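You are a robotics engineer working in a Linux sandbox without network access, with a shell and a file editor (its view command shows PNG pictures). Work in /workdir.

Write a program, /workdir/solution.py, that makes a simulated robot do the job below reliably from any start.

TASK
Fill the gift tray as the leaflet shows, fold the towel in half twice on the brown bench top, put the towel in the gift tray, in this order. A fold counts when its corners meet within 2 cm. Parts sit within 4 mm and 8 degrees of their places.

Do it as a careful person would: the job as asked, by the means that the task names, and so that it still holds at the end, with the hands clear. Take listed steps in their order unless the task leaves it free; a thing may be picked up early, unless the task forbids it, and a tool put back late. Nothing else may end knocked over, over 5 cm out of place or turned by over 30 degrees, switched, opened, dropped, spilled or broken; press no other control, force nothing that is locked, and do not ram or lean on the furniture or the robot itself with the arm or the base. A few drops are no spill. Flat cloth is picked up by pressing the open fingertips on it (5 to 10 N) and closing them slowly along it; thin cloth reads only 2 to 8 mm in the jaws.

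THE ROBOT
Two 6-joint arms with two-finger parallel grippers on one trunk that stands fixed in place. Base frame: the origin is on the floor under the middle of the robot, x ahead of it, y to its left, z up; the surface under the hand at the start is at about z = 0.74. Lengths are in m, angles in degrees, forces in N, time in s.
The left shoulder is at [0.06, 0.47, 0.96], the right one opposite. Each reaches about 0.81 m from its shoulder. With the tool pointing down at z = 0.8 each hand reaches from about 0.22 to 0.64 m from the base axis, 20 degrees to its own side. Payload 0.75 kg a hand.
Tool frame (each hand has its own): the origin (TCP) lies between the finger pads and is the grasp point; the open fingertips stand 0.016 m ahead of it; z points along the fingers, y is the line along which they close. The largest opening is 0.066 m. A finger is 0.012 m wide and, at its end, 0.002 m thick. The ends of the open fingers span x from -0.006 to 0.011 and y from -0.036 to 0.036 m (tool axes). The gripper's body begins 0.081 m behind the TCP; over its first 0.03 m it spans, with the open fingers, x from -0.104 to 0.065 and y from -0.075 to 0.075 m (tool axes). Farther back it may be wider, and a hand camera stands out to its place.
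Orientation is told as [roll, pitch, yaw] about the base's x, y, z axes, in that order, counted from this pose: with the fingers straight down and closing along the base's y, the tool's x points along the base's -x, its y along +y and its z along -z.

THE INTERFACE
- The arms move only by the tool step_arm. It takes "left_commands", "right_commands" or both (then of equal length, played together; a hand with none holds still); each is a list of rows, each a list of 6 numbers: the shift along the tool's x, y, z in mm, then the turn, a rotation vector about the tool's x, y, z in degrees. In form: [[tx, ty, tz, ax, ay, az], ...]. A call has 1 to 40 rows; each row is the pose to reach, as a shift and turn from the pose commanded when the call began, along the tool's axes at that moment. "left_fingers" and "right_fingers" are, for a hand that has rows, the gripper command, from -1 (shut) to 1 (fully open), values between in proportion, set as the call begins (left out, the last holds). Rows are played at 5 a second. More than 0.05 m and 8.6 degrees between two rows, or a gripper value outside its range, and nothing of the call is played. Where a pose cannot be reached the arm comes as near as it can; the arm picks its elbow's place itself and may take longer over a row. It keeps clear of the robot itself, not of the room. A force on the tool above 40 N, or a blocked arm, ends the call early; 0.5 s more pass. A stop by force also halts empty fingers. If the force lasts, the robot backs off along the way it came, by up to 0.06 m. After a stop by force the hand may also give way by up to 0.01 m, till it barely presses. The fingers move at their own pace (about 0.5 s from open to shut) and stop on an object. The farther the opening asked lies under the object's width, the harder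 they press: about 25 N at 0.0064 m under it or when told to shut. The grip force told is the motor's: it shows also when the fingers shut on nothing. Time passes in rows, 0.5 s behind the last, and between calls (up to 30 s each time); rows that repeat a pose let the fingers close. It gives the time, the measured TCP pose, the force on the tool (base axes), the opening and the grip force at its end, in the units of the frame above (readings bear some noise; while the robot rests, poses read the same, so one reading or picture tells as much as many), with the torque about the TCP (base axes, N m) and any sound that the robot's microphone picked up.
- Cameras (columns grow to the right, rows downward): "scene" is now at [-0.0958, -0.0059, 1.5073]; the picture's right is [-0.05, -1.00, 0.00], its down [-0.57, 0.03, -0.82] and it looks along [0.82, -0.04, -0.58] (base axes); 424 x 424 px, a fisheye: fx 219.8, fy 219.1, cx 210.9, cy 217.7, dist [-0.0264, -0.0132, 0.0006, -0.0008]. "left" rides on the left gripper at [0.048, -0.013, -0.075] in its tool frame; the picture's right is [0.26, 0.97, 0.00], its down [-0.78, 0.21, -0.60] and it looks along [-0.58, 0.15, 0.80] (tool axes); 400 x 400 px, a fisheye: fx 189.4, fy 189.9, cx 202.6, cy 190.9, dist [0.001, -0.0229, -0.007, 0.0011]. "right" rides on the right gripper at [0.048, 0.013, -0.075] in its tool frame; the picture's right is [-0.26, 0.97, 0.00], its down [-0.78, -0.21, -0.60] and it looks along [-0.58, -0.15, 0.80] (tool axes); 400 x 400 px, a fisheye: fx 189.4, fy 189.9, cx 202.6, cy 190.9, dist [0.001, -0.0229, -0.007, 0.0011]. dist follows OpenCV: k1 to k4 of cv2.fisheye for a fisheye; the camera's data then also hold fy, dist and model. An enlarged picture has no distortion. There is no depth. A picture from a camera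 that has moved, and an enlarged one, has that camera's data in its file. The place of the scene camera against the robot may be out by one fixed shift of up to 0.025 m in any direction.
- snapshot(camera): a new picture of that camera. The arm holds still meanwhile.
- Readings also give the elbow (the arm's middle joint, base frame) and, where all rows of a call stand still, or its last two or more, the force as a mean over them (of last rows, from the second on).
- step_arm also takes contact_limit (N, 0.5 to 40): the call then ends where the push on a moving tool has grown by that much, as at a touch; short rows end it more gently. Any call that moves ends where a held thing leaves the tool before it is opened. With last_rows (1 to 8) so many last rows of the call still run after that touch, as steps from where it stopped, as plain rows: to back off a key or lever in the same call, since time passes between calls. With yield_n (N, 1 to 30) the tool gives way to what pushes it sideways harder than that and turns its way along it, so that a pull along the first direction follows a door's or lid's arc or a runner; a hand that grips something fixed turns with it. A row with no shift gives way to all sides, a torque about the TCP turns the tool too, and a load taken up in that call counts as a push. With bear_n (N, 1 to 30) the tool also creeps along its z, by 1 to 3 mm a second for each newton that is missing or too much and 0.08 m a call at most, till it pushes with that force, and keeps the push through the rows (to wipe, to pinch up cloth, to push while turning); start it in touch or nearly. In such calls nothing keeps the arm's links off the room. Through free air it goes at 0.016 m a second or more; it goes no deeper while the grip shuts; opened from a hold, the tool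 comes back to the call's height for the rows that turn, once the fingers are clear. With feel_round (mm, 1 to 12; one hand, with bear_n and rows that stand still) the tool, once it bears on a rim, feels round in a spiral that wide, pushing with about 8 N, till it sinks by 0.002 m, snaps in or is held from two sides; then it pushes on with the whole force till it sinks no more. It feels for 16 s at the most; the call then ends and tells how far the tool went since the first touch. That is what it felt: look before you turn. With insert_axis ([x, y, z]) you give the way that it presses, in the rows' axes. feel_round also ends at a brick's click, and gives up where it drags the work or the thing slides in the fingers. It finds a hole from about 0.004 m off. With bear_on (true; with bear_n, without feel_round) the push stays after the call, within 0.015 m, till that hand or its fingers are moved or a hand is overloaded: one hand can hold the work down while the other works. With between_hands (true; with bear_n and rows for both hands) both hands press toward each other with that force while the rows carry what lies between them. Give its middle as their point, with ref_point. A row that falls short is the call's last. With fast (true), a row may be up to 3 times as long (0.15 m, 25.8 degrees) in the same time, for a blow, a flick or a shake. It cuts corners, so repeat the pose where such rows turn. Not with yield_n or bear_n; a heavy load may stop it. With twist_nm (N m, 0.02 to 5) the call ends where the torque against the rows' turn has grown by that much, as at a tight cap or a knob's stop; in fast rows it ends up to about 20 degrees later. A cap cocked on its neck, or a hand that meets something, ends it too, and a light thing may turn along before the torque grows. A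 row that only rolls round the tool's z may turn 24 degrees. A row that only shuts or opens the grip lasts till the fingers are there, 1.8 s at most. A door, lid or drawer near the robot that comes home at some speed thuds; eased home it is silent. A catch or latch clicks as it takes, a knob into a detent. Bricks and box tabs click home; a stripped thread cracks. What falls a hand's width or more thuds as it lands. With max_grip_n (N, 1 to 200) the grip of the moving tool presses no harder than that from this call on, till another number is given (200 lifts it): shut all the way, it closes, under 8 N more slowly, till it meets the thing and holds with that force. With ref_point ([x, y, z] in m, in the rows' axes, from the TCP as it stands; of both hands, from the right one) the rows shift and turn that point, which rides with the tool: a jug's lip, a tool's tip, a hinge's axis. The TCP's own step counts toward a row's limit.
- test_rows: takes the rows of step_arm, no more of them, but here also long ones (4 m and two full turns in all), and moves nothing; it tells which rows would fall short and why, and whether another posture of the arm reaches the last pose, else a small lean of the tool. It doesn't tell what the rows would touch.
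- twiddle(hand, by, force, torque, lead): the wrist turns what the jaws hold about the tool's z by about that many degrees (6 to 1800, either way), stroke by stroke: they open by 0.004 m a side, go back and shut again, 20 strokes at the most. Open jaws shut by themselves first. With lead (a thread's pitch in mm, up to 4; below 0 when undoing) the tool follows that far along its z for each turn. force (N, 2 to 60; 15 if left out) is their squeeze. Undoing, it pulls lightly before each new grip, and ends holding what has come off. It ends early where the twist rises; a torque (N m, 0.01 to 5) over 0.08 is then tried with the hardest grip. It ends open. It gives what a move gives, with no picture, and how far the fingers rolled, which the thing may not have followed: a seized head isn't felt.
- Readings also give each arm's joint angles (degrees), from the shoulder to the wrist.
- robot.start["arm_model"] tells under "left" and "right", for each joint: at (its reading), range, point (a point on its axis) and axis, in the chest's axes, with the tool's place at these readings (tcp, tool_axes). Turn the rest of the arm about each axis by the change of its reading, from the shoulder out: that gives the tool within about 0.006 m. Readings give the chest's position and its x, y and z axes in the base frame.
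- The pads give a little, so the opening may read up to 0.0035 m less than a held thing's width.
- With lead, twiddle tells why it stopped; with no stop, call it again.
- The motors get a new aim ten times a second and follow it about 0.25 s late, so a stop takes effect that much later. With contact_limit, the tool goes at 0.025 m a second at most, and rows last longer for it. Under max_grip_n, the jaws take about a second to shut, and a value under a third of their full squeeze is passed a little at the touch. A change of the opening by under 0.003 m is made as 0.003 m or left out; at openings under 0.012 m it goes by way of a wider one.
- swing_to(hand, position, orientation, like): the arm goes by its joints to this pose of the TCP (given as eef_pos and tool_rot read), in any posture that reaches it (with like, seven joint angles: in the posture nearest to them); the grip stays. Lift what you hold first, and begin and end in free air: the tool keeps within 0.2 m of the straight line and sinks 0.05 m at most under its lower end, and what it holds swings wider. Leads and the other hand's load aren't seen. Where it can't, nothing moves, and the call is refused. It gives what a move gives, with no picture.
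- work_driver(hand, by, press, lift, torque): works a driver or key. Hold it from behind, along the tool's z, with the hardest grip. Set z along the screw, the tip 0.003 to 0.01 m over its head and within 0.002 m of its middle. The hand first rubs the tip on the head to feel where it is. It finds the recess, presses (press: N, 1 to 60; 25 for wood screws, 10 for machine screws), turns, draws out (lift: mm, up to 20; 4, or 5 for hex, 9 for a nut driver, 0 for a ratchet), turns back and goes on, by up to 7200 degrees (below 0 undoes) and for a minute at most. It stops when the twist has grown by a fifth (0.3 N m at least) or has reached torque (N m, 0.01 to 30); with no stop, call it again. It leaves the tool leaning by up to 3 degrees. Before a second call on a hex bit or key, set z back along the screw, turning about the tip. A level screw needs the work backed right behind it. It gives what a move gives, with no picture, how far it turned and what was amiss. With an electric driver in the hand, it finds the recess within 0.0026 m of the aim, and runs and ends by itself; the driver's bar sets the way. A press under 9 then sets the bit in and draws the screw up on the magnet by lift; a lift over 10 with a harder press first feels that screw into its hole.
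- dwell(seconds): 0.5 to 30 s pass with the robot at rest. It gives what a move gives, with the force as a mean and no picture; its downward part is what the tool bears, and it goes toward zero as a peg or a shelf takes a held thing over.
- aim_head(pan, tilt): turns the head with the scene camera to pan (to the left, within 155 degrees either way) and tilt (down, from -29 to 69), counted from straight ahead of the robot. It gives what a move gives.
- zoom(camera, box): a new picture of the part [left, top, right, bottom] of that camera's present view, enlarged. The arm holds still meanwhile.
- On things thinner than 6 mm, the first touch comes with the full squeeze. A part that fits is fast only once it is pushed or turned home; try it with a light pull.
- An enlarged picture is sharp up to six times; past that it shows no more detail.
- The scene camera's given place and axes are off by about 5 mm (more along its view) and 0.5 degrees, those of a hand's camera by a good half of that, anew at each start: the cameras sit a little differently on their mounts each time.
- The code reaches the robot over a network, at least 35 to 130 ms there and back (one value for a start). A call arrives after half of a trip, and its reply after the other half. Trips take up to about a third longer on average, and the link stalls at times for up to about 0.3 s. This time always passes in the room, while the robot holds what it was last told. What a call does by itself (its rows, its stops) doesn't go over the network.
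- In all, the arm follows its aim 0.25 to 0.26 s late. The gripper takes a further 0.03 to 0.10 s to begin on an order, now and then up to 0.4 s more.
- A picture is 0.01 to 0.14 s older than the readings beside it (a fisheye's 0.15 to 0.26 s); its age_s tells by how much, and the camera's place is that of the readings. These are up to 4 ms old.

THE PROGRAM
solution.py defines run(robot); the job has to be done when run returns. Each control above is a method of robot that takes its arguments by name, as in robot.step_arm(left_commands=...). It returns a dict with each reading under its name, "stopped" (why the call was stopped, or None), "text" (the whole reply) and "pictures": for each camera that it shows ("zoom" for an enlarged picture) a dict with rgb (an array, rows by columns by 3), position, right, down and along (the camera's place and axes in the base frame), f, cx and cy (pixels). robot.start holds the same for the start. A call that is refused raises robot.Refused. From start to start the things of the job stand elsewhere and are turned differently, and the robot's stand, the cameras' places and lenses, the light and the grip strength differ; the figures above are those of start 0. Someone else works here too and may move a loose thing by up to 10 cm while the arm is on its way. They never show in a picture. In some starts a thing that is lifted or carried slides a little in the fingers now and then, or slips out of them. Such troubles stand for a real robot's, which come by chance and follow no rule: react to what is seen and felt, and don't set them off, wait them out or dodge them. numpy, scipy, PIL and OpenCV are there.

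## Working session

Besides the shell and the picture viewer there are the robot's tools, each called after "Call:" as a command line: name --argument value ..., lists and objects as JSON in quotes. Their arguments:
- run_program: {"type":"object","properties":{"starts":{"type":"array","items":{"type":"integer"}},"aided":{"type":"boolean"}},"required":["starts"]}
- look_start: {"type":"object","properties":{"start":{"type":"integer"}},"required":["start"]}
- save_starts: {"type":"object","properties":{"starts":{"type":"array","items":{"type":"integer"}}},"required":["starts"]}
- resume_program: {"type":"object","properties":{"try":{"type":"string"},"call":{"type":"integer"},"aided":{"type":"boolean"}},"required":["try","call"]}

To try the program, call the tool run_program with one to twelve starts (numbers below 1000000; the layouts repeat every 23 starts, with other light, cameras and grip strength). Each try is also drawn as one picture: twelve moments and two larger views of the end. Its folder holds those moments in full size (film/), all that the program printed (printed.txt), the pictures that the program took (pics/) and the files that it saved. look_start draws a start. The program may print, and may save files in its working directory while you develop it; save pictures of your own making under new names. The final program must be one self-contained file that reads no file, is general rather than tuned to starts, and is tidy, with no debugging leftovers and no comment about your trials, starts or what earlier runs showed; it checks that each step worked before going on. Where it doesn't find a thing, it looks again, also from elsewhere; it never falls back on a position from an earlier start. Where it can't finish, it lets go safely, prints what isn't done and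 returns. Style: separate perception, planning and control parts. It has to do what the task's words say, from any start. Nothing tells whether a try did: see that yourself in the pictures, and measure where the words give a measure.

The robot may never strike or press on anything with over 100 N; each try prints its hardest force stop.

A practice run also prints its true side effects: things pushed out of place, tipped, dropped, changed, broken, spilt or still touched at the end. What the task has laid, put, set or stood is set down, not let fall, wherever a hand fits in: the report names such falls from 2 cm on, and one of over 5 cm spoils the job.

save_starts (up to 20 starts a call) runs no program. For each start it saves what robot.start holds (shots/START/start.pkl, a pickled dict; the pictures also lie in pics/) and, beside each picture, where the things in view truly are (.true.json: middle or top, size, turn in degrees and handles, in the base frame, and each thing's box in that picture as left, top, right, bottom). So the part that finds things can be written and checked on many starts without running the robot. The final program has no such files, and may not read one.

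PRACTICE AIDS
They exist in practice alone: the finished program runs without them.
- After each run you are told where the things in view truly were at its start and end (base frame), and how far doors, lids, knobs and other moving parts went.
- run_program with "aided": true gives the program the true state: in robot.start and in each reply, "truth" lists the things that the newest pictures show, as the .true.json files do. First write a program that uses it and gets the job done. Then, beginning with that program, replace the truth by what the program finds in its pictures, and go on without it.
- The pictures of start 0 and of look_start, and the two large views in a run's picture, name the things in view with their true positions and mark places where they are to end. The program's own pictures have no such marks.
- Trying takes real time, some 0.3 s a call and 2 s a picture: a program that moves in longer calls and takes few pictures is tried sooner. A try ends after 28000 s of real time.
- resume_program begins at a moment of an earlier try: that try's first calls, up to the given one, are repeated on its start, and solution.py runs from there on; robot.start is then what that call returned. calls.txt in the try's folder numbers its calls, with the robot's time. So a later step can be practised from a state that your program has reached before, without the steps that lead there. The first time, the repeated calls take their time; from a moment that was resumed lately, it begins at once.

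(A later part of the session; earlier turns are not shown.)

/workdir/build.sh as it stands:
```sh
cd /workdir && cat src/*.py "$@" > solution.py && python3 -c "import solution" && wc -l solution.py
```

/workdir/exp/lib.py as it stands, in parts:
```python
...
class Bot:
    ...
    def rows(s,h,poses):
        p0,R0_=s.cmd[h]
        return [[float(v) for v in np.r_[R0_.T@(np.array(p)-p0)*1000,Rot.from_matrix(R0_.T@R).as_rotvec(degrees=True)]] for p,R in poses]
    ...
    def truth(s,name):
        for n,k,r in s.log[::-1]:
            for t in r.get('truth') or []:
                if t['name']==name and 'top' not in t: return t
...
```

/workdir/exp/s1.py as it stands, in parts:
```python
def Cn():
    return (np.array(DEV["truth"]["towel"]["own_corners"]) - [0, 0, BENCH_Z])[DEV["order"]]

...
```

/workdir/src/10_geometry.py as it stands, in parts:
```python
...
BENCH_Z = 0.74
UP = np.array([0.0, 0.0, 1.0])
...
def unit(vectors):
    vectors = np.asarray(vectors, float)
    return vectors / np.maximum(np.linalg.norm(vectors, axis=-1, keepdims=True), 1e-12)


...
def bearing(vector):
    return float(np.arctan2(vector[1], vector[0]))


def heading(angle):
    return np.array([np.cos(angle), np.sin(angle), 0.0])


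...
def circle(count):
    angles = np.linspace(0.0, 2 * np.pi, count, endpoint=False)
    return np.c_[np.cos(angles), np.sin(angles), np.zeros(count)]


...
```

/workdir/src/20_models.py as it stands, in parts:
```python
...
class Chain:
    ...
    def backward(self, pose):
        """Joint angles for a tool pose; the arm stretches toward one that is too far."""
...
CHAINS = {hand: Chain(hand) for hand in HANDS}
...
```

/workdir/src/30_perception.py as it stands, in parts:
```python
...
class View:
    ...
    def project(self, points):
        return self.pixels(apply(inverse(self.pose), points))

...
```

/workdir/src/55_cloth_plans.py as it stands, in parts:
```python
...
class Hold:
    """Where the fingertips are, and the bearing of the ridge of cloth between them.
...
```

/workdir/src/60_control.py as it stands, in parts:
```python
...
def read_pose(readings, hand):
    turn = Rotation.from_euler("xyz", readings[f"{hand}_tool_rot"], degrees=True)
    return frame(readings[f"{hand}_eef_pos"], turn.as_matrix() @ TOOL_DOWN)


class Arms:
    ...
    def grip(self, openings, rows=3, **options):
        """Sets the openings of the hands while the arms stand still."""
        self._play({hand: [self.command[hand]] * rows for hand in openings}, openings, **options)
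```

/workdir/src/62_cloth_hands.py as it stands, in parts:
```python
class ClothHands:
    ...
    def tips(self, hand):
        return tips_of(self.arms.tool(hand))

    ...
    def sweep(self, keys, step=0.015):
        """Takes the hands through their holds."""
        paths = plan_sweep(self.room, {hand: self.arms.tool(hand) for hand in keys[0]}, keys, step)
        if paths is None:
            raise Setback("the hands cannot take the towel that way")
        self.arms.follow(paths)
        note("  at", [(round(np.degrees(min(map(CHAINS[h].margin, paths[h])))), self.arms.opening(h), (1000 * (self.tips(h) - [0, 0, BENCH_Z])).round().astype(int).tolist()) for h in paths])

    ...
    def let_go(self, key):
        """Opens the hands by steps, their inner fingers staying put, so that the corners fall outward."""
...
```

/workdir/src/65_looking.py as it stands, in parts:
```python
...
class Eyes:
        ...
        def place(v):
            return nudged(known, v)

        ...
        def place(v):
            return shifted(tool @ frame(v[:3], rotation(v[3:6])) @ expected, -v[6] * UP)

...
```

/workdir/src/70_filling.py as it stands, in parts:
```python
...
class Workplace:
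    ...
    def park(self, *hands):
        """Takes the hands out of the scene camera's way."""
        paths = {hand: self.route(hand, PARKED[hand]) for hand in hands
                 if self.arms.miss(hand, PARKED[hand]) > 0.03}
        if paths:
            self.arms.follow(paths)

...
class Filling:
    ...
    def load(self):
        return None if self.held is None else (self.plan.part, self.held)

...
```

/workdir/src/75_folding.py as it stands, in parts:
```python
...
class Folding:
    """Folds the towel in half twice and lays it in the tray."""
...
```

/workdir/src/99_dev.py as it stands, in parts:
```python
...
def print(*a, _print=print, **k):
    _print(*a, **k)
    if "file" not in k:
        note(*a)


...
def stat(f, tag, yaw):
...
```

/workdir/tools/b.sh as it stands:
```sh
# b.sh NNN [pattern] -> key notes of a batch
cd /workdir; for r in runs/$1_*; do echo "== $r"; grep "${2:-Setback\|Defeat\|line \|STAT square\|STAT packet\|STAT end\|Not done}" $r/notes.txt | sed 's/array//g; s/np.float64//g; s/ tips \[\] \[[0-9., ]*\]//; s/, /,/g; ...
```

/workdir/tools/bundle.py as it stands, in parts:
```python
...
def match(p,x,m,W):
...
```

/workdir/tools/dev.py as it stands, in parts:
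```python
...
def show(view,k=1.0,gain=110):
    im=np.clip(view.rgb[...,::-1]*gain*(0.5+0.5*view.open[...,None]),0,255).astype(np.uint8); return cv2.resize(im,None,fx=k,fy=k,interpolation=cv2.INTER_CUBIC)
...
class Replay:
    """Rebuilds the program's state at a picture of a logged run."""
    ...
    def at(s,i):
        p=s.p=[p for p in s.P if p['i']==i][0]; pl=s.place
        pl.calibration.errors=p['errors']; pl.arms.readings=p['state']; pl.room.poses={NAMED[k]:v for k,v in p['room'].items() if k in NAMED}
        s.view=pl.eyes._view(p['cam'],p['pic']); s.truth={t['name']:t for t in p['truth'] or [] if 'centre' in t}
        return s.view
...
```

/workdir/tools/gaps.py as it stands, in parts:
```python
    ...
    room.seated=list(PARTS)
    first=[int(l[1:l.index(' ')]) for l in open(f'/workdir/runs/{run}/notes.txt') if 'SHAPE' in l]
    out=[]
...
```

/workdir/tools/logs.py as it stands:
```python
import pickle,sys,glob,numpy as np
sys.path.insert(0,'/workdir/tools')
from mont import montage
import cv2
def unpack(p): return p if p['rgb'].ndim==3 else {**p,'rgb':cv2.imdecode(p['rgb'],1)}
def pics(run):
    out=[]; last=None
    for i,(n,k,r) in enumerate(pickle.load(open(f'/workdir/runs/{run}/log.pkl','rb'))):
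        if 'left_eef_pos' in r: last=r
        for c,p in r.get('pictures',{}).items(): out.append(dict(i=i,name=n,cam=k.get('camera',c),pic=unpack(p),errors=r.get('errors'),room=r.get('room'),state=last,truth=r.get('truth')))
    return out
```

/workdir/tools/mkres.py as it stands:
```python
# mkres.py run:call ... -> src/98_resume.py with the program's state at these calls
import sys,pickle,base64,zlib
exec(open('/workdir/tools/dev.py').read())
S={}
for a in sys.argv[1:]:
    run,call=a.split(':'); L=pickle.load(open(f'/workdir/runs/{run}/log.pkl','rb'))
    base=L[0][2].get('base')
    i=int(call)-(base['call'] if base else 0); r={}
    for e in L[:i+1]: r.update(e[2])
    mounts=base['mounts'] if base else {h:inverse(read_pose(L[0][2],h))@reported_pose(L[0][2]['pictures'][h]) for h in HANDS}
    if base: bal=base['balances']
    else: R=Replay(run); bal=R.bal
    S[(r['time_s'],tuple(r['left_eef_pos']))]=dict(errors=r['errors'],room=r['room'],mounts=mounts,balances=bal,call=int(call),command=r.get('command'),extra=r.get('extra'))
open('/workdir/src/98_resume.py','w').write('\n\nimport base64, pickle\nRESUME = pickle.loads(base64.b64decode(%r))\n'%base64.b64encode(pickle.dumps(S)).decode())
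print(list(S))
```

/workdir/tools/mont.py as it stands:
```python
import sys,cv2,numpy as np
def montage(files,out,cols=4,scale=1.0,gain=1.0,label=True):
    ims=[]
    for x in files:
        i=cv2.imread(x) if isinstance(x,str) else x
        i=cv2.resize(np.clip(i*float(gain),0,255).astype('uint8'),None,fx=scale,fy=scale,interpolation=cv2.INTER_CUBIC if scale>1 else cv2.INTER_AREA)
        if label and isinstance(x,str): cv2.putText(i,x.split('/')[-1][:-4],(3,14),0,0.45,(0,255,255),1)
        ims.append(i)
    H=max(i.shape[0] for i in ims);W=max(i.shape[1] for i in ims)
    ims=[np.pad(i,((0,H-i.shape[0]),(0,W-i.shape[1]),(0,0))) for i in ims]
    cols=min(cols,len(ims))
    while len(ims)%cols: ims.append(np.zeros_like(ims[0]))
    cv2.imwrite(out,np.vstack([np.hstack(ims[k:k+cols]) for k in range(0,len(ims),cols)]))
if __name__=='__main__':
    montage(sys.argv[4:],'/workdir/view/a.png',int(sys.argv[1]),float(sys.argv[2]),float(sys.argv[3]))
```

View /workdir/view/a.png

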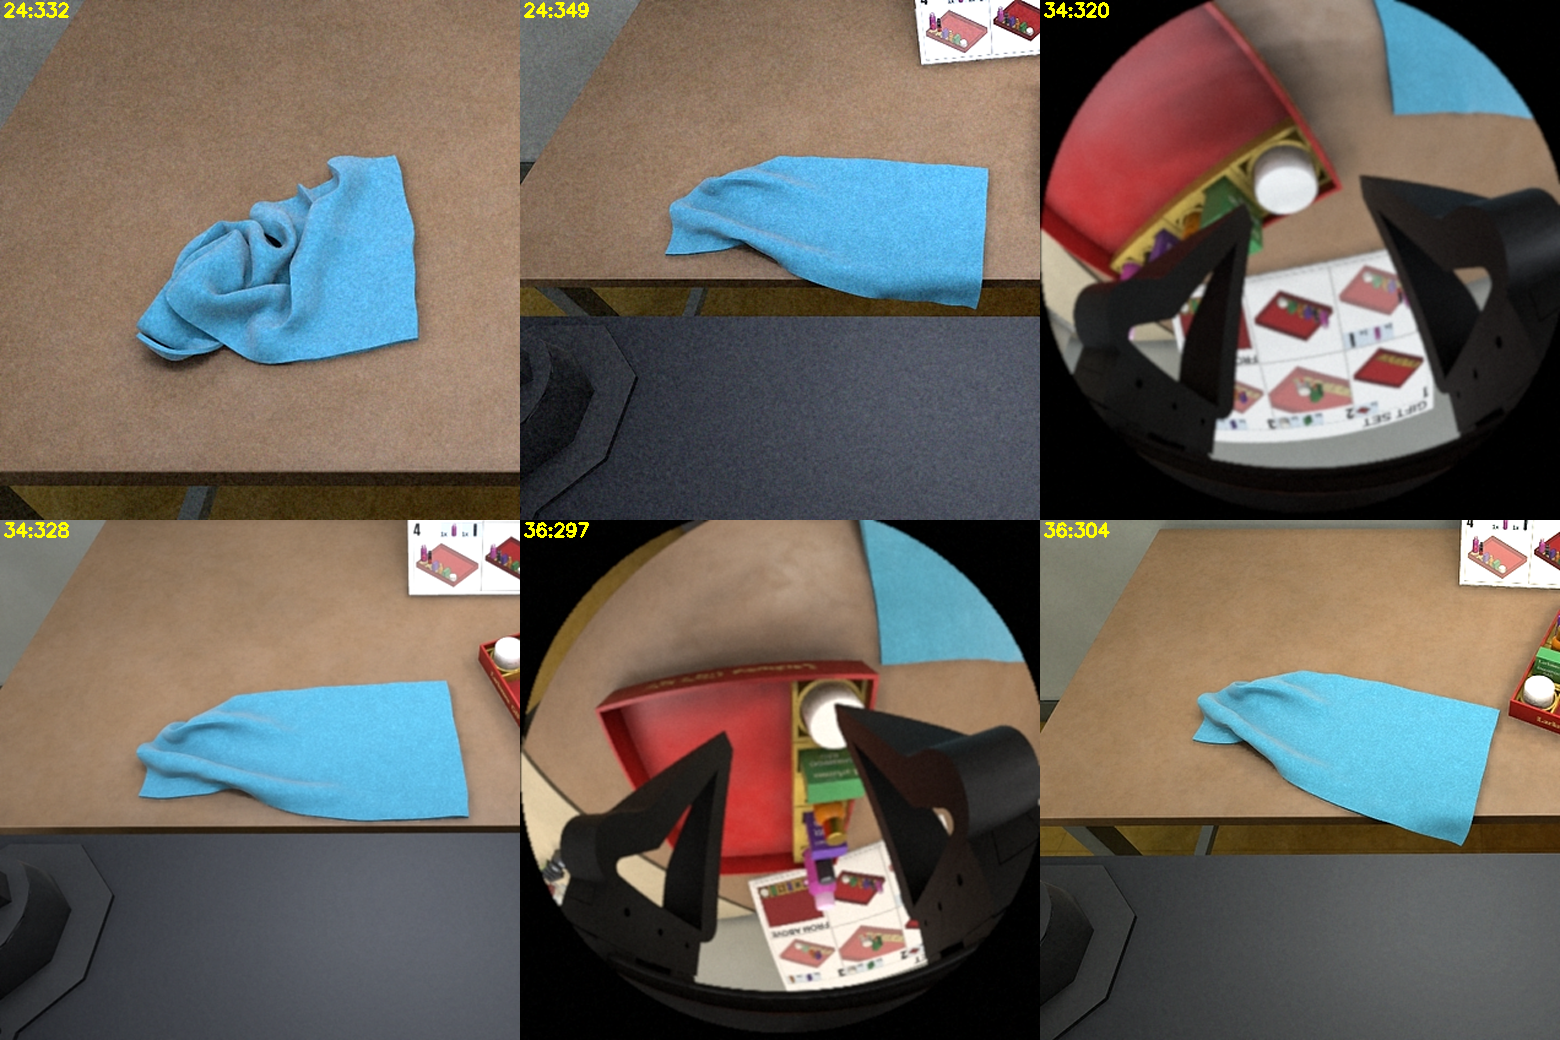

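```bash
cd /workdir && for s in 29 37 39 45 42; do echo "== $s"; awk '/STAT square/{p=1} p' runs/084_start$s/notes.txt | grep -v "sink\|towel \[\|corner\|SHAPE\|cost\|tray" | sed 's/array//g; s/np.float64//g; s/ [0-9]*s\]/]/; s/, /,/g; s/  */ /g' | cut -c1-170 | tail -n +2 | awk '/STAT nipped/{p=1} p||/Setback/' | head -34; done
```

```text
== 29
[289] Setback: the arm stopped in row 2 (right hand): the force on the tool passed its limit at 40 N (the readings are from after the stop); the commanded pose is now the
[303] Setback: the arm stopped in row 2 (right hand): the force on the tool passed its limit at 40 N (the readings are from after the stop); the commanded pose is now the
[333] STAT nipped 61 c2 [485,-76,3] c1 [32,210,12] c3 [-1,0,9] c4 [29,216,28] tips [[219,243,14],[34,209,11]] [0.0059,0.0051] gaps [7,1,212,218,212,218]
[334] at [(9,0.0046,[380,4,91]),(29,0.0035,[473,168,94])]
[339] STAT raised 64 c2 [494,-82,3] c1 [25,142,91] c3 [-1,0,9] c4 [35,136,108] tips [[216,127,94],[27,140,91]] [0.0035,0.0046] gaps [12,1,145,140,144,140]
[340] at [(19,0.0045,[471,-44,25]),(19,0.0035,[550,129,25])]
[341] STAT land2 64 c2 [498,-84,3] c1 [23,44,25] c3 [-1,0,9] c4 [25,31,41] tips [[214,46,25],[25,42,25]] [0.0035,0.0045] gaps [13,1,49,40,50,40]
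[344] at [(18,0.0326,[478,-56,112]),(18,0.0334,[565,135,115])]
[348] STAT packet 67 c2 [496,-84,3] c1 [11,19,29] c3 [0,1,9] c4 [-8,4,19] tips [] [0.0334,0.0326] gaps [24,1,21,8,21,9]
[349] entry [ 539.6 -305. ] 182.5026 False
[356] pressed right -0.5644 [ 0.2 -0.5 4.4] tilt 19.0027 reach 18.1686
[360] pinched right 0.0118
[363] STAT scooped 67 c2 [505,-71,3] c1 [20,33,49] c3 [29,29,24] c4 [18,26,44] tips [[27,39,25]] [0.0334,0.0099] gaps [7,41,39,11,10,32]
[364] at [(19,0.0096,[482,-2,138])]
[365] at [(19,0.0088,[486,-2,386])]
[367] at [(21,0.0083,[240,-319,263])]
[368] STAT carried 169 c2 [197,-349,56] c1 [-19,-32,282] c3 [-24,-53,267] c4 [-19,-45,283] tips [] [0.0334,0.0083] gaps [12,58,38,9,21,49]
[370] at [(19,0.0083,[544,-306,23])]
[371] STAT land3 169 c2 [339,-335,47] c1 [-190,-71,50] c3 [-187,-87,29] c4 [-188,-83,47] tips [[-195,-69,23]] [0.0334,0.0083] gaps [12,207,203,4,16,206]
[374] at [(19,0.0326,[548,-296,100])]
[378] STAT odd 169 c2 [340,-335,47] c1 [-220,-90,43] c3 [-254,-115,7] c4 [-247,-90,15] tips [] [0.0334,0.0326] gaps [27,279,237,26,43,263]
[378] Giving up: odd shape.
[378] real 1446.026 cpu 20.9457
== 37
[299] STAT nipped 65 c2 [501,-65,3] c1 [37,209,17] c3 [-3,0,22] c4 [35,213,33] tips [[231,230,15],[37,201,12]] [0.0059,0.0062] gaps [5,3,212,217,213,216]
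[300] at [(20,0.0056,[390,-3,95]),(28,0.0056,[478,174,95])]
[305] STAT raised 70 c2 [522,-78,3] c1 [31,150,100] c3 [-3,0,22] c4 [33,143,118] tips [[223,126,95],[26,149,95]] [0.0056,0.0056] gaps [7,3,153,148,154,147]
[306] at [(17,0.0055,[502,-51,25]),(18,0.0036,[556,138,25])]
[307] STAT land2 70 c2 [528,-81,3] c1 [21,35,31] c3 [-3,0,22] c4 [15,27,49] tips [[216,47,25],[20,35,25]] [0.0036,0.0055] gaps [10,3,40,32,42,30]
[310] at [(13,0.0335,[511,-63,115]),(18,0.0328,[570,148,116])]
[314] STAT packet 74 c2 [528,-81,3] c1 [-4,12,23] c3 [-5,-4,13] c4 [-12,-1,17] tips [] [0.0328,0.0335] gaps [16,6,13,7,16,12]
[315] entry [ 553.9 -441.5] 128.3727 False
[322] pressed right -1.2771 [-1.3 -1.9 0.7] tilt 26.5902 reach 17.0214
[326] pinched right 0.0085
[329] STAT scooped 74 c2 [519,-43,15] c1 [-12,0,49] c3 [-9,-5,34] c4 [-14,0,36] tips [[-1,5,14]] [0.0328,0.0082] gaps [1,10,12,7,5,14]
[330] at [(17,0.0079,[515,-14,136])]
[331] at [(19,0.0077,[517,-12,388])]
[333] at [(21,0.0068,[368,-206,258])]
[334] STAT carried 114 c2 [426,-240,109] c1 [82,44,283] c3 [74,33,277] c4 [73,40,281] tips [] [0.0328,0.0068] gaps [10,81,93,7,13,84]
[335] at [(21,0.0068,[556,-445,19])]
[336] STAT land3 114 c2 [479,-337,7] c1 [-119,-34,54] c3 [-121,-40,37] c4 [-124,-35,43] tips [[-130,-26,19]] [0.0328,0.0068] gaps [6,127,123,6,6,129]
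[339] at [(21,0.033,[565,-448,103])]
[343] STAT end 114 c2 [480,-337,7] c1 [-167,-29,20] c3 [-173,-63,8] c4 [-173,-60,14] tips [] [0.0328,0.033] gaps [32,185,169,3,35,183]
[343] bay 0.0005
[343] real 1242.4355 cpu 19.4661
== 39
[327] STAT nipped 66 c2 [496,-64,3] c1 [35,213,15] c3 [1,-9,5] c4 [22,208,47] tips [[223,233,14],[32,202,11]] [0.0061,0.0065] gaps [14,9,216,217,224,209]
[328] at [(19,0.0051,[393,-7,91]),(28,0.0057,[476,167,94])]
[333] STAT raised 71 c2 [519,-72,3] c1 [26,144,98] c3 [1,-8,5] c4 [8,131,125] tips [[211,120,94],[18,140,92]] [0.0057,0.0051] gaps [23,8,146,139,154,131]
[334] at [(14,0.0051,[499,-43,27]),(18,0.0055,[550,143,27])]
[335] STAT land2 71 c2 [524,-74,3] c1 [28,34,35] c3 [1,-8,5] c4 [0,31,56] tips [[213,48,27],[21,34,27]] [0.0055,0.0051] gaps [29,8,44,39,51,31]
[338] at [(11,0.0333,[506,-57,111]),(19,0.0327,[563,151,114])]
[342] STAT packet 75 c2 [524,-74,3] c1 [1,8,24] c3 [0,-9,6] c4 [-10,6,16] tips [] [0.0327,0.0333] gaps [11,9,8,18,17,11]
[343] entry [ 556.3 -312.2] -149.5089 True
[351] pressed right -1.2234 [ 1.1 -0.9 -1.9] tilt 34.8211 reach 5.3155
[353] Setback: the arm did not get there.
[359] STAT packet 77 c2 [530,-70,3] c1 [-5,8,24] c3 [-2,-10,5] c4 [-12,7,16] tips [] [0.0327,0.0369] gaps [7,10,9,20,18,14]
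[360] entry [ 556.4 -312.2] -149.5149 True
[364] Setback: the right hand does not reach the towel.
[370] STAT packet 77 c2 [530,-70,3] c1 [-5,8,24] c3 [-2,-10,5] c4 [-12,7,16] tips [] [0.0327,0.0659] gaps [7,10,9,20,18,14]
[371] entry [ 556.3 -312.2] -149.5126 True
[375] Setback: the right hand does not reach the towel.
[381] STAT packet 77 c2 [530,-70,3] c1 [-5,8,24] c3 [-2,-10,5] c4 [-12,7,16] tips [] [0.0327,0.0659] gaps [7,10,9,20,18,14]
[382] entry [ 556.3 -312.2] -149.5143 True
[386] Setback: the right hand does not reach the towel.
[392] STAT packet 77 c2 [530,-70,3] c1 [-5,8,24] c3 [-2,-10,5] c4 [-12,7,16] tips [] [0.0327,0.0659] gaps [7,10,9,20,18,14]
[393] entry [ 556.4 -312.2] -149.5183 True
[397] Setback: the right hand does not reach the towel.
[403] STAT packet 77 c2 [530,-70,3] c1 [-5,8,24] c3 [-2,-10,5] c4 [-12,7,16] tips [] [0.0327,0.0659] gaps [7,10,9,20,18,14]
[404] entry [ 556.4 -312.2] -149.5132 True
[408] Setback: the right hand does not reach the towel.
[414] STAT packet 77 c2 [530,-70,3] c1 [-5,8,24] c3 [-2,-10,5] c4 [-12,7,16] tips [] [0.0327,0.0659] gaps [7,10,9,20,18,14]
[415] entry [ 556.3 -312.1] -149.5084 True
[419] Setback: the right hand does not reach the towel.
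[419] Giving up: the right hand does not reach the towel.
[422] real 1322.1548 cpu 28.0839
== 45
[368] STAT nipped 66 c2 [498,-68,3] c1 [31,209,14] c3 [-1,-2,17] c4 [32,212,21] tips [[227,232,16],[33,201,12]] [0.0068,0.0066] gaps [4,2,211,217,213,215]
[369] at [(19,0.0062,[389,-3,92]),(28,0.0062,[477,175,94])]
[369] Setback: the towel slipped from the fingers.
[370] at [(19,0.0062,[390,-1,31])]
[377] STAT odd 66 c2 [285,587,3] c1 [-64,32,107] c3 [-2,-4,9] c4 [-35,-2,112] tips [] [0.004,0.0402] gaps [44,5,72,33,72,35]
[377] Giving up: odd shape.
[378] at [(22,0.0041,[276,620,28])]
[381] real 1175.1415 cpu 24.5692
== 42
[321] Setback: the arm stopped in row 2 (right hand): the force on the tool passed its limit at 40 N (the readings are from after the stop); the commanded pose is now the
[352] STAT nipped 57 c2 [519,-41,3] c1 [32,215,8] c3 [-2,-2,15] c4 [21,213,51] tips [[219,239,13],[23,212,3]] [0.0054,0.0066] gaps [11,3,217,217,220,214]
[353] at [(14,0.0054,[411,41,96]),(25,0.0051,[523,203,94])]
[358] STAT raised 60 c2 [533,-50,3] c1 [30,147,102] c3 [-3,-1,15] c4 [19,126,138] tips [[214,134,94],[18,151,96]] [0.0051,0.0054] gaps [24,3,150,129,152,127]
[359] at [(11,0.0051,[504,-14,21]),(17,0.0048,[597,158,26])]
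[360] STAT land2 60 c2 [534,-51,3] c1 [29,36,26] c3 [-2,-2,14] c4 [6,23,61] tips [[213,49,26],[17,44,21]] [0.0048,0.0051] gaps [26,3,46,27,49,24]
[363] at [(12,0.0333,[512,-29,111]),(17,0.0327,[613,164,115])]
[367] STAT packet 64 c2 [534,-51,3] c1 [11,13,36] c3 [-3,-3,9] c4 [-4,-6,14] tips [] [0.0327,0.0333] gaps [25,4,17,4,22,7]
[368] entry [ 536.7 -292.2] 190.958 False
[376] pressed right -2.5074 [-1.9 -3.1 -2.3] tilt 32.036 reach 13.7528
[380] pinched right 0.0114
[383] STAT scooped 64 c2 [531,-1,10] c1 [-10,-2,48] c3 [-7,-1,23] c4 [-20,-18,45] tips [[-5,11,10]] [0.0327,0.0108] gaps [19,7,10,21,3,27]
[384] at [(4,0.0105,[525,28,137])]
[385] at [(18,0.0105,[526,29,382])]
[388] at [(19,0.0096,[242,-350,262])]
[389] STAT carried 177 c2 [251,-341,262] c1 [26,9,288] c3 [10,1,274] c4 [29,-7,293] tips [] [0.0327,0.0096] gaps [17,10,27,21,18,30]
[391] at [(18,0.0096,[543,-296,22])]
[392] STAT land3 177 c2 [548,-288,19] c1 [16,5,53] c3 [5,-2,34] c4 [18,-12,57] tips [[5,8,22]] [0.0327,0.0096] gaps [17,5,16,16,13,21]
[395] at [(24,0.033,[546,-285,104])]
[399] STAT end 177 c2 [585,-259,7] c1 [8,5,33] c3 [-3,-10,10] c4 [-5,-10,18] tips [] [0.0327,0.033] gaps [21,11,9,2,19,12]
[399] bay -0.0088
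[399] real 1389.6328 cpu 35.6336
```

```bash
cd /workdir && cat > tools/rd.py <<'E'
import pickle,sys
log=pickle.load(open(f'/workdir/runs/{sys.argv[1]}/log.pkl','rb'))
a,b=int(sys.argv[2]),int(sys.argv[3])
for i in range(a,min(b+1,len(log))):
    n,kw,r=log[i]
    o={k:(len(v) if 'commands' in k else (round(v,2) if isinstance(v,float) else v)) for k,v in kw.items() if k not in('insert_axis','like','position','orientation','box')}
    print(i,n,' '.join(f"{k.replace('_commands','').replace('_fingers','F')}={v}" for k,v in o.items()),'|',*[f"{h[0]} z{r[h+'_eef_pos'][2]:.3f} w{r[h+'_width']*1000:.1f} g{r[h+'_grasp_force']} f{[round(x) for x in r[h+'_force']]}" for h in ('left','right') if h+'_width' in r and (len(sys.argv)<5 or h==sys.argv[4])],(r.get('stopped') or '')[:60])
E
python3 tools/rd.py 084_start45 361 372; python3 tools/rd.py 084_start29 283 290 right;python3 tools/rd.py 084_start29 299 304 right; python3 tools/rd.py 084_start42 315 322 right; sed -n 1,60p src/70_filling.py
```

```text
361 step_arm left=7 | l z0.803 w53.9 g0.0 f[3, -2, 5] r z0.765 w6.6 g18.0 f[1, 0, -1] 
362 step_arm left=7 | l z0.785 w53.9 g0.1 f[2, -1, 4] r z0.765 w6.6 g17.7 f[0, 1, 1] 
363 step_arm left=7 | l z0.767 w53.9 g0.1 f[-2, 1, 4] r z0.765 w6.6 g17.4 f[0, -1, 0] 
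364 step_arm bear_n=6.5 leftF=0.64 left=7 | l z0.759 w53.4 g0.1 f[-2, 1, 12] r z0.765 w6.6 g17.5 f[1, 0, -1] 
365 step_arm max_grip_n=40 bear_n=6.5 leftF=-1.0 left=7 | l z0.761 w8.2 g6.9 f[1, -3, 10] r z0.765 w6.6 g17.3 f[0, 0, 0] 
366 step_arm left=4 | l z0.772 w6.8 g3.5 f[3, -3, -8] r z0.765 w6.6 g17.9 f[0, 0, 0] 
367 swing_to hand=left | l z0.772 w6.8 g3.2 f[-3, 1, -1] r z0.765 w6.6 g17.4 f[-1, 0, 0] 
368 zoom camera=scene | 
369 step_arm right=28 left=28 | l z0.851 w6.2 g2.4 f[-15, 9, 0] r z0.853 w6.2 g17.0 f[10, 11, -5] 
370 step_arm right=13 | l z0.851 w6.2 g2.4 f[-12, 7, 0] r z0.787 w6.2 g16.6 f[1, 0, 4] 
371 step_arm rightF=0.21 right=3 | l z0.851 w6.2 g2.5 f[-10, 7, 0] r z0.785 w40.2 g0.0 f[3, 2, 2] 
372 step_arm left=10 | l z0.935 w4.1 g23.4 f[2, 0, -8] r z0.785 w40.2 g0.1 f[1, 2, 2] 
283 dwell seconds=0.5 | r z0.830 w65.8 g0.1 f[-4, -9, 3] 
284 snapshot camera=right | 
285 step_arm right=7 | r z0.806 w65.8 g0.0 f[1, 2, 4] 
286 step_arm right=7 | r z0.787 w65.8 g0.0 f[0, 2, 4] 
287 step_arm right=7 | r z0.772 w65.8 g0.0 f[-4, -6, 4] 
288 step_arm bear_n=6.5 rightF=1.0 right=7 | r z0.764 w65.9 g0.4 f[-8, -16, 14] 
289 step_arm bear_n=6.5 rightF=0.52 right=6 | r z0.763 w49.9 g0.1 f[3, 9, 0] stopped in row 2 (right hand): the force on the tool passed 
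290 step_arm right=17 | r z0.947 w49.9 g0.0 f[1, 2, -8] 
299 step_arm right=9 | r z0.815 w65.9 g0.1 f[-6, -14, 2] 
300 step_arm right=7 | r z0.793 w65.9 g0.1 f[2, 3, 5] 
301 step_arm right=7 | r z0.774 w65.9 g0.1 f[0, 0, 4] 
302 step_arm bear_n=6.5 rightF=1.0 right=7 | r z0.764 w65.9 g0.1 f[-3, -8, 15] 
303 step_arm bear_n=6.5 rightF=0.52 right=6 | r z0.763 w49.9 g0.1 f[0, 3, 1] stopped in row 2 (right hand): the force on the tool passed 
304 step_arm right=17 | r z0.946 w53.0 g0.1 f[1, 1, -7] 
315 dwell seconds=0.5 | r z0.830 w66.0 g0.0 f[-6, -9, 4] 
316 snapshot camera=right | 
317 step_arm right=7 | r z0.808 w66.0 g0.1 f[-6, -11, 3] 
318 step_arm right=7 | r z0.789 w66.0 g0.0 f[2, 1, 5] 
319 step_arm right=7 | r z0.770 w66.0 g0.1 f[0, -2, 4] 
320 step_arm bear_n=6.5 rightF=1.0 right=7 | r z0.755 w66.0 g0.1 f[-9, -19, 15] 
321 step_arm bear_n=6.5 rightF=0.52 right=6 | r z0.755 w55.5 g0.0 f[-1, -1, -1] stopped in row 2 (right hand): the force on the tool passed 
322 step_arm right=17 | r z0.946 w55.8 g0.0 f[1, 2, -8] 


# ======================================================================================
# The job: surveying the bench and filling the tray
# ======================================================================================

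def persist(work, recover, patience):
    """Does the work; after each setback, up to `patience` times, it recovers and goes on."""
    for attempt in range(patience + 1):
        try:
            if attempt:
                recover()
            return work()
        except Setback as setback:
            print(f"Setback: {setback}.")
            reason = str(setback)
    raise Defeat(reason)


class Workplace:
    """The robot at its bench: finds its bearings and moves its arms about safely."""

    HEAD = {"pan": 0.0, "tilt": 50.0}

    def __init__(self, robot):
        self.robot = robot
        self.calibration = Calibration({
            hand: inverse(read_pose(robot.start, hand)) @ reported_pose(robot.start["pictures"][hand])
            for hand in HANDS})
        self.room = Room(self.calibration)
        self.arms = Arms(robot, self.calibration)
        self.eyes = Eyes(robot, self.arms, self.room)

    def room_for(self, hand):
        """The room as one hand finds it while the other stands still."""
        other, = set(HANDS) - {hand}
        return self.room.beside(other, self.arms.joints(other))

    def route(self, hand, pose, opening=None, load=None):
        """Rows to a tool pose. `load` is a part and its pose in the tool's frame."""
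        shape = gripper_points(round(max(opening or 0.0, self.arms.opening(hand)), 3))
        if load:
            shape = np.vstack([shape, scattered(apply(load[1], load[0].cloud[::5]), 0.012)])
        rows = plan_travel(self.room_for(hand), hand, self.arms.joints(hand),
                           self.calibration.joints(hand, pose), shape, load[:1] if load else ())
        if rows is None:
            raise Setback(f"there is no clear way for the {hand} hand")
        return rows

    def travel(self, hand, pose, opening=None, load=None):
        self.arms.follow({hand: self.route(hand, pose, opening, load)},
                         {} if opening is None else {hand: opening})

    def back_off(self, *hands):
        """Lifts the hands that are low down, as far as they can go straight up."""
        for hand in hands:
            tool = self.arms.tool(hand)
            poses = (shifted(tool, lift * UP) for lift in np.arange(BENCH_Z + 0.2 - tool[2, 3], 0.01, -0.02))
            pose = next((pose for pose in poses if self.room.reach(hand, pose) > 0.0), None)
            if pose is not None:
```

```bash
cd /workdir && cat > /tmp/a.py <<'E'
exec(open('/workdir/tools/dev.py').read())
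import glob
for run in sorted(glob.glob('/workdir/runs/084_*')):
    log=pickle.load(open(run+'/log.pkl','rb'))
    for i,(n,kw,r) in enumerate(log):
        if n=='step_arm' and kw.get('bear_n') and abs(kw.get('right_fingers',9)-0.515)<0.01:
            p=log[i-1][2]; T=read_pose(p,'right'); rows=np.array(kw['right_commands'])
            w=rows[:,:3]@T[:3,:3].T; rad=unit((T[:3,3]-CHAINS['right'].shoulder)*[1,1,0])
            f=lambda v:np.round([v@rad,v@np.cross(UP,rad),v[2]]).astype(int).tolist()
            q=CHAINS['right'].backward(T)
            print(run[-2:],i,'F0',f(np.array(p['right_force'])),'rows',f(w[0]),f(w[1]),f(w[-1]),'went',f(1000*(read_pose(r,'right')-T)[:3,3]),'F',f(np.array(r['right_force'])),'STOP' if r['stopped'] else '', 'el',round(np.degrees(q[2])), 'tip', (T[:2,3]*1000).round())
print(log[321][2]['text'][:600] if 0 else pickle.load(open('/workdir/runs/084_start42/log.pkl','rb'))[320][2]['text'][:700])
E
python3 /tmp/a.py
```

```text
29 289 F0 [-18, 0, 14] rows [12, -7, 7] [12, -7, 7] [12, -7, 7] went [1, 1, -1] F [10, 1, 0] STOP el 75 tip [299.  36.]
29 303 F0 [-9, -1, 15] rows [8, -6, 0] [8, -6, 0] [8, -6, 0] went [0, 2, -1] F [2, 1, 1] STOP el 75 tip [294.  40.]
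29 317 F0 [-18, -1, 15] rows [8, -7, 0] [8, -7, 0] [8, -7, 0] went [9, -2, -1] F [-15, 2, 12]  el 88 tip [289.  35.]
29 357 F0 [-14, 1, 9] rows [8, 9, 6] [8, 9, 6] [8, 9, 6] went [8, 5, 1] F [-13, -1, 10]  el 74 tip [481. -66.]
32 320 F0 [-16, 0, 11] rows [10, -7, 6] [10, -7, 6] [10, -7, 6] went [11, -4, -1] F [-16, 1, 13]  el 75 tip [302.  28.]
32 360 F0 [-6, -1, 14] rows [9, 8, 6] [9, 8, 6] [9, 8, 6] went [6, 3, -1] F [-16, -1, 11]  el 76 tip [489. -93.]
33 308 F0 [-13, 0, 14] rows [10, -8, 7] [10, -8, 7] [10, -8, 7] went [10, -7, -1] F [-13, 0, 14]  el 73 tip [303.  51.]
33 348 F0 [-13, 0, 14] rows [9, 8, 8] [9, 8, 8] [9, 8, 8] went [10, 4, -1] F [-13, -1, 13]  el 76 tip [506. -87.]
37 283 F0 [-17, 0, 14] rows [12, -7, 7] [12, -7, 7] [12, -7, 7] went [12, -5, -1] F [-19, 1, 16]  el 74 tip [299.  35.]
37 323 F0 [-17, 1, 13] rows [7, 9, 7] [7, 9, 7] [7, 9, 7] went [6, 4, -1] F [-16, 0, 11]  el 74 tip [512. -72.]
38 286 F0 [-19, 0, 12] rows [12, -7, 6] [12, -7, 6] [12, -7, 6] went [13, -4, 0] F [-18, 1, 14]  el 74 tip [297.  47.]
38 327 F0 [-20, 0, 12] rows [9, 8, 8] [9, 8, 8] [9, 8, 8] went [10, 5, -2] F [-16, -1, 11]  el 73 tip [505. -42.]
39 311 F0 [-5, -2, 16] rows [12, -6, 7] [12, -6, 7] [12, -6, 7] went [11, -2, 0] F [-12, 0, 13]  el 74 tip [297.  28.]
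39 352 F0 [-17, 1, 14] rows [8, 8, 7] [8, 8, 7] [8, 8, 7] went [10, 6, -2] F [-13, -1, 11]  el 85 tip [515. -84.]
42 321 F0 [-21, 0, 15] rows [11, -7, 8] [11, -7, 8] [11, -7, 8] went [1, 0, 0] F [-1, 0, -1] STOP el 69 tip [327.  80.]
42 336 F0 [-22, 2, 13] rows [8, -8, 1] [8, -8, 1] [8, -8, 1] went [12, -8, -1] F [-7, 2, 11]  el 70 tip [324.  83.]
42 377 F0 [-18, 0, 15] rows [8, 8, 6] [8, 8, 6] [8, 8, 6] went [8, 2, -1] F [-20, -1, 13]  el 70 tip [516. -28.]
43 336 F0 [-18, 1, 13] rows [10, -9, 7] [10, -9, 7] [10, -9, 7] went [11, -7, -1] F [-14, 1, 12]  el 69 tip [336.  83.]
43 376 F0 [-9, 0, 8] rows [9, 7, 8] [9, 7, 8] [9, 7, 8] went [10, 3, -2] F [-16, -1, 13]  el 64 tip [536. -44.]
45 352 F0 [-7, 0, 13] rows [11, -7, 6] [11, -7, 6] [11, -7, 6] went [10, -3, -1] F [-4, 1, 15]  el 74 tip [299.  23.]
time_s: 604.3
left_eef_pos: [0.2751, 0.6236, 1.0616]
left_tool_rot: [2.5, 0.6, -2.1]
left_force: [3.3, 2.1, -0.4]
left_mean force: [2.82, 1.65, 0.15]
left_torque: [0.0, -0.04, 0.04]
left_width: 0.0117
left_grasp_force: 0.0
left_joint angles: [-33.7, -18.6, 0.0, 109.0, -2.4, 88.7, -35.9]
left_elbow: [0.0271, 0.4481, 1.2631]
right_eef_pos: [0.3266, 0.0804, 0.7555]
right_tool_rot: [-9.3, -25.0, 108.6]
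right_force: [-9.3, -19.2, 15.3]
right_mean force: [-5.96, -10.93, 9.0]
right_torque: [-0.42, 0.34, 0.29]
right_width: 0.066
right_grasp_force: 0.1
right_joint angles: [60.4, 53.1, 0.0, 68.6, 20.2, 36.0, -60.3]
right_elbow: [0.196, -0.23, 1.0921]
right joints allow a turn about the tool's z of: [2
```

```bash
cd /workdir && cat > tools/crop.py <<'E'
# crop.py tag cols size run... : the scene close-up at a STAT tag, cropped round the true corner c2
import sys,re,pickle
exec(open('/workdir/tools/dev.py').read())
tag,cols,size=sys.argv[1],int(sys.argv[2]),int(sys.argv[3]); ims=[]
for run in sys.argv[4:]:
    R=Replay(run)
    for l in open(f'/workdir/runs/{run}/notes.txt'):
        m=re.match(r'\[(\d+) \d+s\] STAT (\w+) \S+ c2 \[(.*?)\] c1 \[(.*?)\] c3 \[(.*?)\] c4 \[(.*?)\]',l)
        if m and m[2] in tag.split(','):
            v=R.at(int(m[1])); C=np.array(R.truth['towel']['own_corners']) if 'towel' in R.truth else None
            c2=np.array(eval(m[3]))/1000+[0,0,.74]; c=v.project(C); 
            if m[2] in('nipped','square'): 
                d=np.linalg.norm(C-c2,axis=1); mid=v.project(C[np.argsort(-d)[:2]].mean(0))
            else: mid=v.project(c2+[0,0.01,0.01])
            h=np.linalg.norm(v.project(c2+[0,0.075,0])-v.project(c2)); k=size/(2*h)
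            im=cv2.warpAffine(show(v),np.array([[k,0,size/2-k*mid[0]],[0,k,size/2-k*mid[1]]]),(size,size),flags=cv2.INTER_CUBIC)
            for u in c: cv2.circle(im,tuple(((u-mid)*k+size/2).astype(int)),2,(0,0,255),-1)
            cv2.putText(im,f"{run[-2:]} {m[2]} c1 {m[4]} c4 {m[6]}".replace(', ',','),(3,14),0,.45,(0,255,255),1); ims.append(im)
while len(ims)%cols: ims.append(ims[0]*0)
cv2.imwrite('/workdir/view/a.png',np.vstack([np.hstack(ims[i:i+cols]) for i in range(0,len(ims),cols)]))
E
python3 tools/crop.py nipped,land2,packet,end 4 380 084_start33 084_start38 084_start42 084_start32 | tail -3
```

```text
(no output)
```

View /workdir/view/a.png

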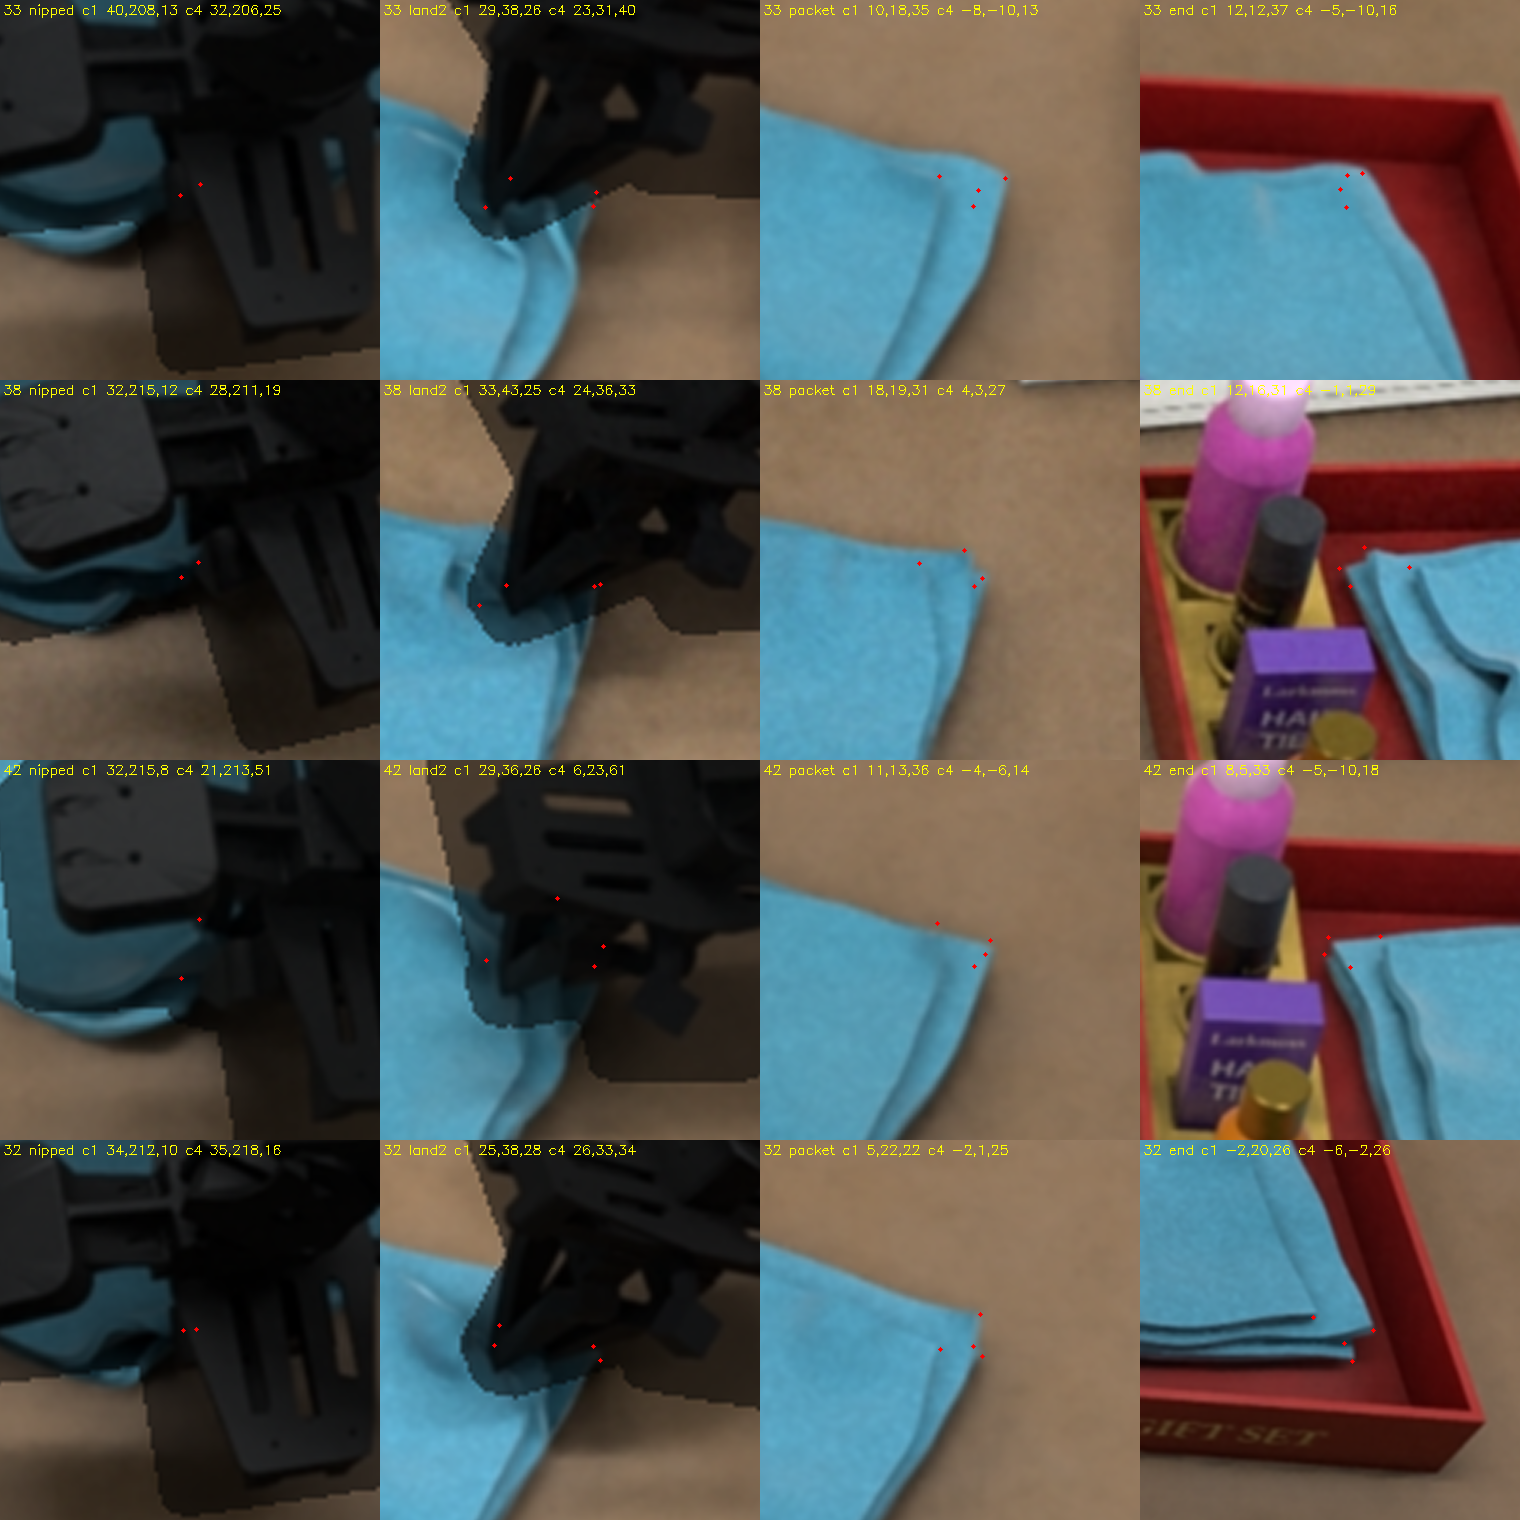

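```bash
cd /workdir && cat tools/res.sh; cat exp/d1.py; grep -h "STAT land2\|STAT square" runs/084_start{33,38,42,32}/notes.txt | cut -c1-60; sed -n 60,100p src/70_filling.py
```

```text
# res.sh run:call ... -> adds these moments to the resume table
cd /workdir; touch tools/moments.txt; for a in "$@"; do grep -qx "$a" tools/moments.txt || echo "$a" >> tools/moments.txt; done
python3 tools/mkres.py $(tail -14 tools/moments.txt) 010_start2:188 010_start3:229 010_start5:297 010_start7:213 >/dev/null

def experiment(place):
    f = Folding(place)
    f.folds, f.yaw = 2, np.radians(68)
    f.run()
[285 515s] STAT square 13 c2 [346, -97, 3] c1 [0, 257, 3] c3
[299 562s] STAT square 57 c2 [492, -93, 3] c1 [3, 256, 3] c3
[332 633s] STAT land2 62 c2 [508, -94, 3] c1 [29, 38, 26] c3
[262 463s] STAT square 13 c2 [363, -81, 3] c1 [-2, 254, 3] c
[277 515s] STAT square 64 c2 [508, -63, 3] c1 [0, 256, 3] c3
[310 582s] STAT land2 69 c2 [523, -61, 3] c1 [33, 43, 25] c3
[296 522s] STAT square 18 c2 [382, -118, 3] c1 [-8, 257, 3] 
[312 580s] STAT square 58 c2 [528, -50, 3] c1 [-3, 258, 3] c
[327 619s] STAT square 57 c2 [521, -50, 3] c1 [-7, 256, 3] c
[360 688s] STAT land2 60 c2 [534, -51, 3] c1 [29, 36, 26] c3
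[297 532s] STAT square 10 c2 [352, -59, 3] c1 [1, 255, 3] c3
[311 580s] STAT square 56 c2 [493, -113, 3] c1 [0, 256, 3] c
[344 645s] STAT land2 59 c2 [501, -110, 3] c1 [25, 38, 28] c
            if pose is not None:
                with contextlib.suppress(Setback):
                    self.arms.line(hand, pose, 0.015)

    def parking(self, hand, load):
        """Where a hand waits; with a load, it keeps its slant."""
        if load is None:
            return PARKED[hand]
        axes = self.arms.tool(hand)[:3, :3]
        poses = [frame(PARKED[hand][:3, 3] + [0.1, 0.0, -0.06], about_z(turn) @ axes)
                 for turn in np.radians(np.arange(0, 360, 15))]
        return max(poses, key=lambda pose: self.room.reach(hand, pose))

    def park(self, *hands):
        """Takes the hands out of the scene camera's way."""
        paths = {hand: self.route(hand, PARKED[hand]) for hand in hands
                 if self.arms.miss(hand, PARKED[hand]) > 0.03}
        if paths:
            self.arms.follow(paths)

    def survey(self):
        """Finds the tray, the leaflet and the parts, and calibrates the arms on the tray."""
        for hand in HANDS:
            self.arms.swing(hand, PARKED[hand])
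        self.park(*HANDS)
        self.robot.aim_head(**self.HEAD)
        for _ in range(3):
            view, fit = self.eyes.find_tray()
            self.calibration.restart(self.room.poses[TRAY])
            self.calibration.add("scene", view, fit)
            self.find_things(PARTS)
            counts = [self.show_tray_to(hand) for hand in ("right", "left")]
            self.eyes.find_tray()
            moved = difference(self.room.poses[TRAY], self.calibration.tray)
            note("survey", counts, moved * 1000)
            if counts[0] >= 3 and counts[1] >= 2 and np.linalg.norm(moved[[0, 1, 5]] * [1, 1, 0.2]) < 0.005:
                self.find_things(PARTS)
                return
        raise Setback("the cameras do not agree on where the gift tray is")

    def show_tray_to(self, hand):
```

```bash
cd /workdir && cp -r src src_bak_ctx11 && sh tools/res.sh 084_start33:332 084_start38:310 084_start42:360 084_start32:344 084_start33:299 084_start38:277 084_start42:327 084_start32:311 && cat > exp/w1.py <<'E'

def landed_key(f):
    r, l = f.hands.tips("right"), f.hands.tips("left")
    yaw = bearing(l - r) - np.radians(1.5)
    return yaw, {"right": Hold(r, yaw - np.radians(40), np.radians(30)), "left": Hold(l, yaw + np.radians(40))}


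def experiment(place):
    f = Folding(place)
    yaw, key = landed_key(f)
    f.hands.let_go(key)
    stat(f, "packet", yaw)
    inward = heading(yaw + np.pi / 4)
    corner = key["right"].point * [1, 1, 0] + BENCH_Z * UP - 0.045 * inward
    place.park("left")
    for height in (0.022, 0.018, 0.014, 0.010):
        def at(depth, z):
            return {"right": Hold(corner + depth * inward + z * UP, yaw - np.pi / 4)}
        place.arms.grip({"right": 0.012})
        f.hands.sweep([at(0.11, 0.06), at(0.105, 0.035), at(0.095, height)], 0.008)
        f.hands.sweep([at(0.05, height)], 0.006)
        f.hands.sweep([at(0.01, height)], 0.006)
        f.hands.sweep([at(0.0, 0.04), at(0.0, 0.08)], 0.01)
        stat(f, "h%d" % round(height * 1000), yaw)
E
sh build.sh exp/w1.py
```

```text
3087 solution.py
```

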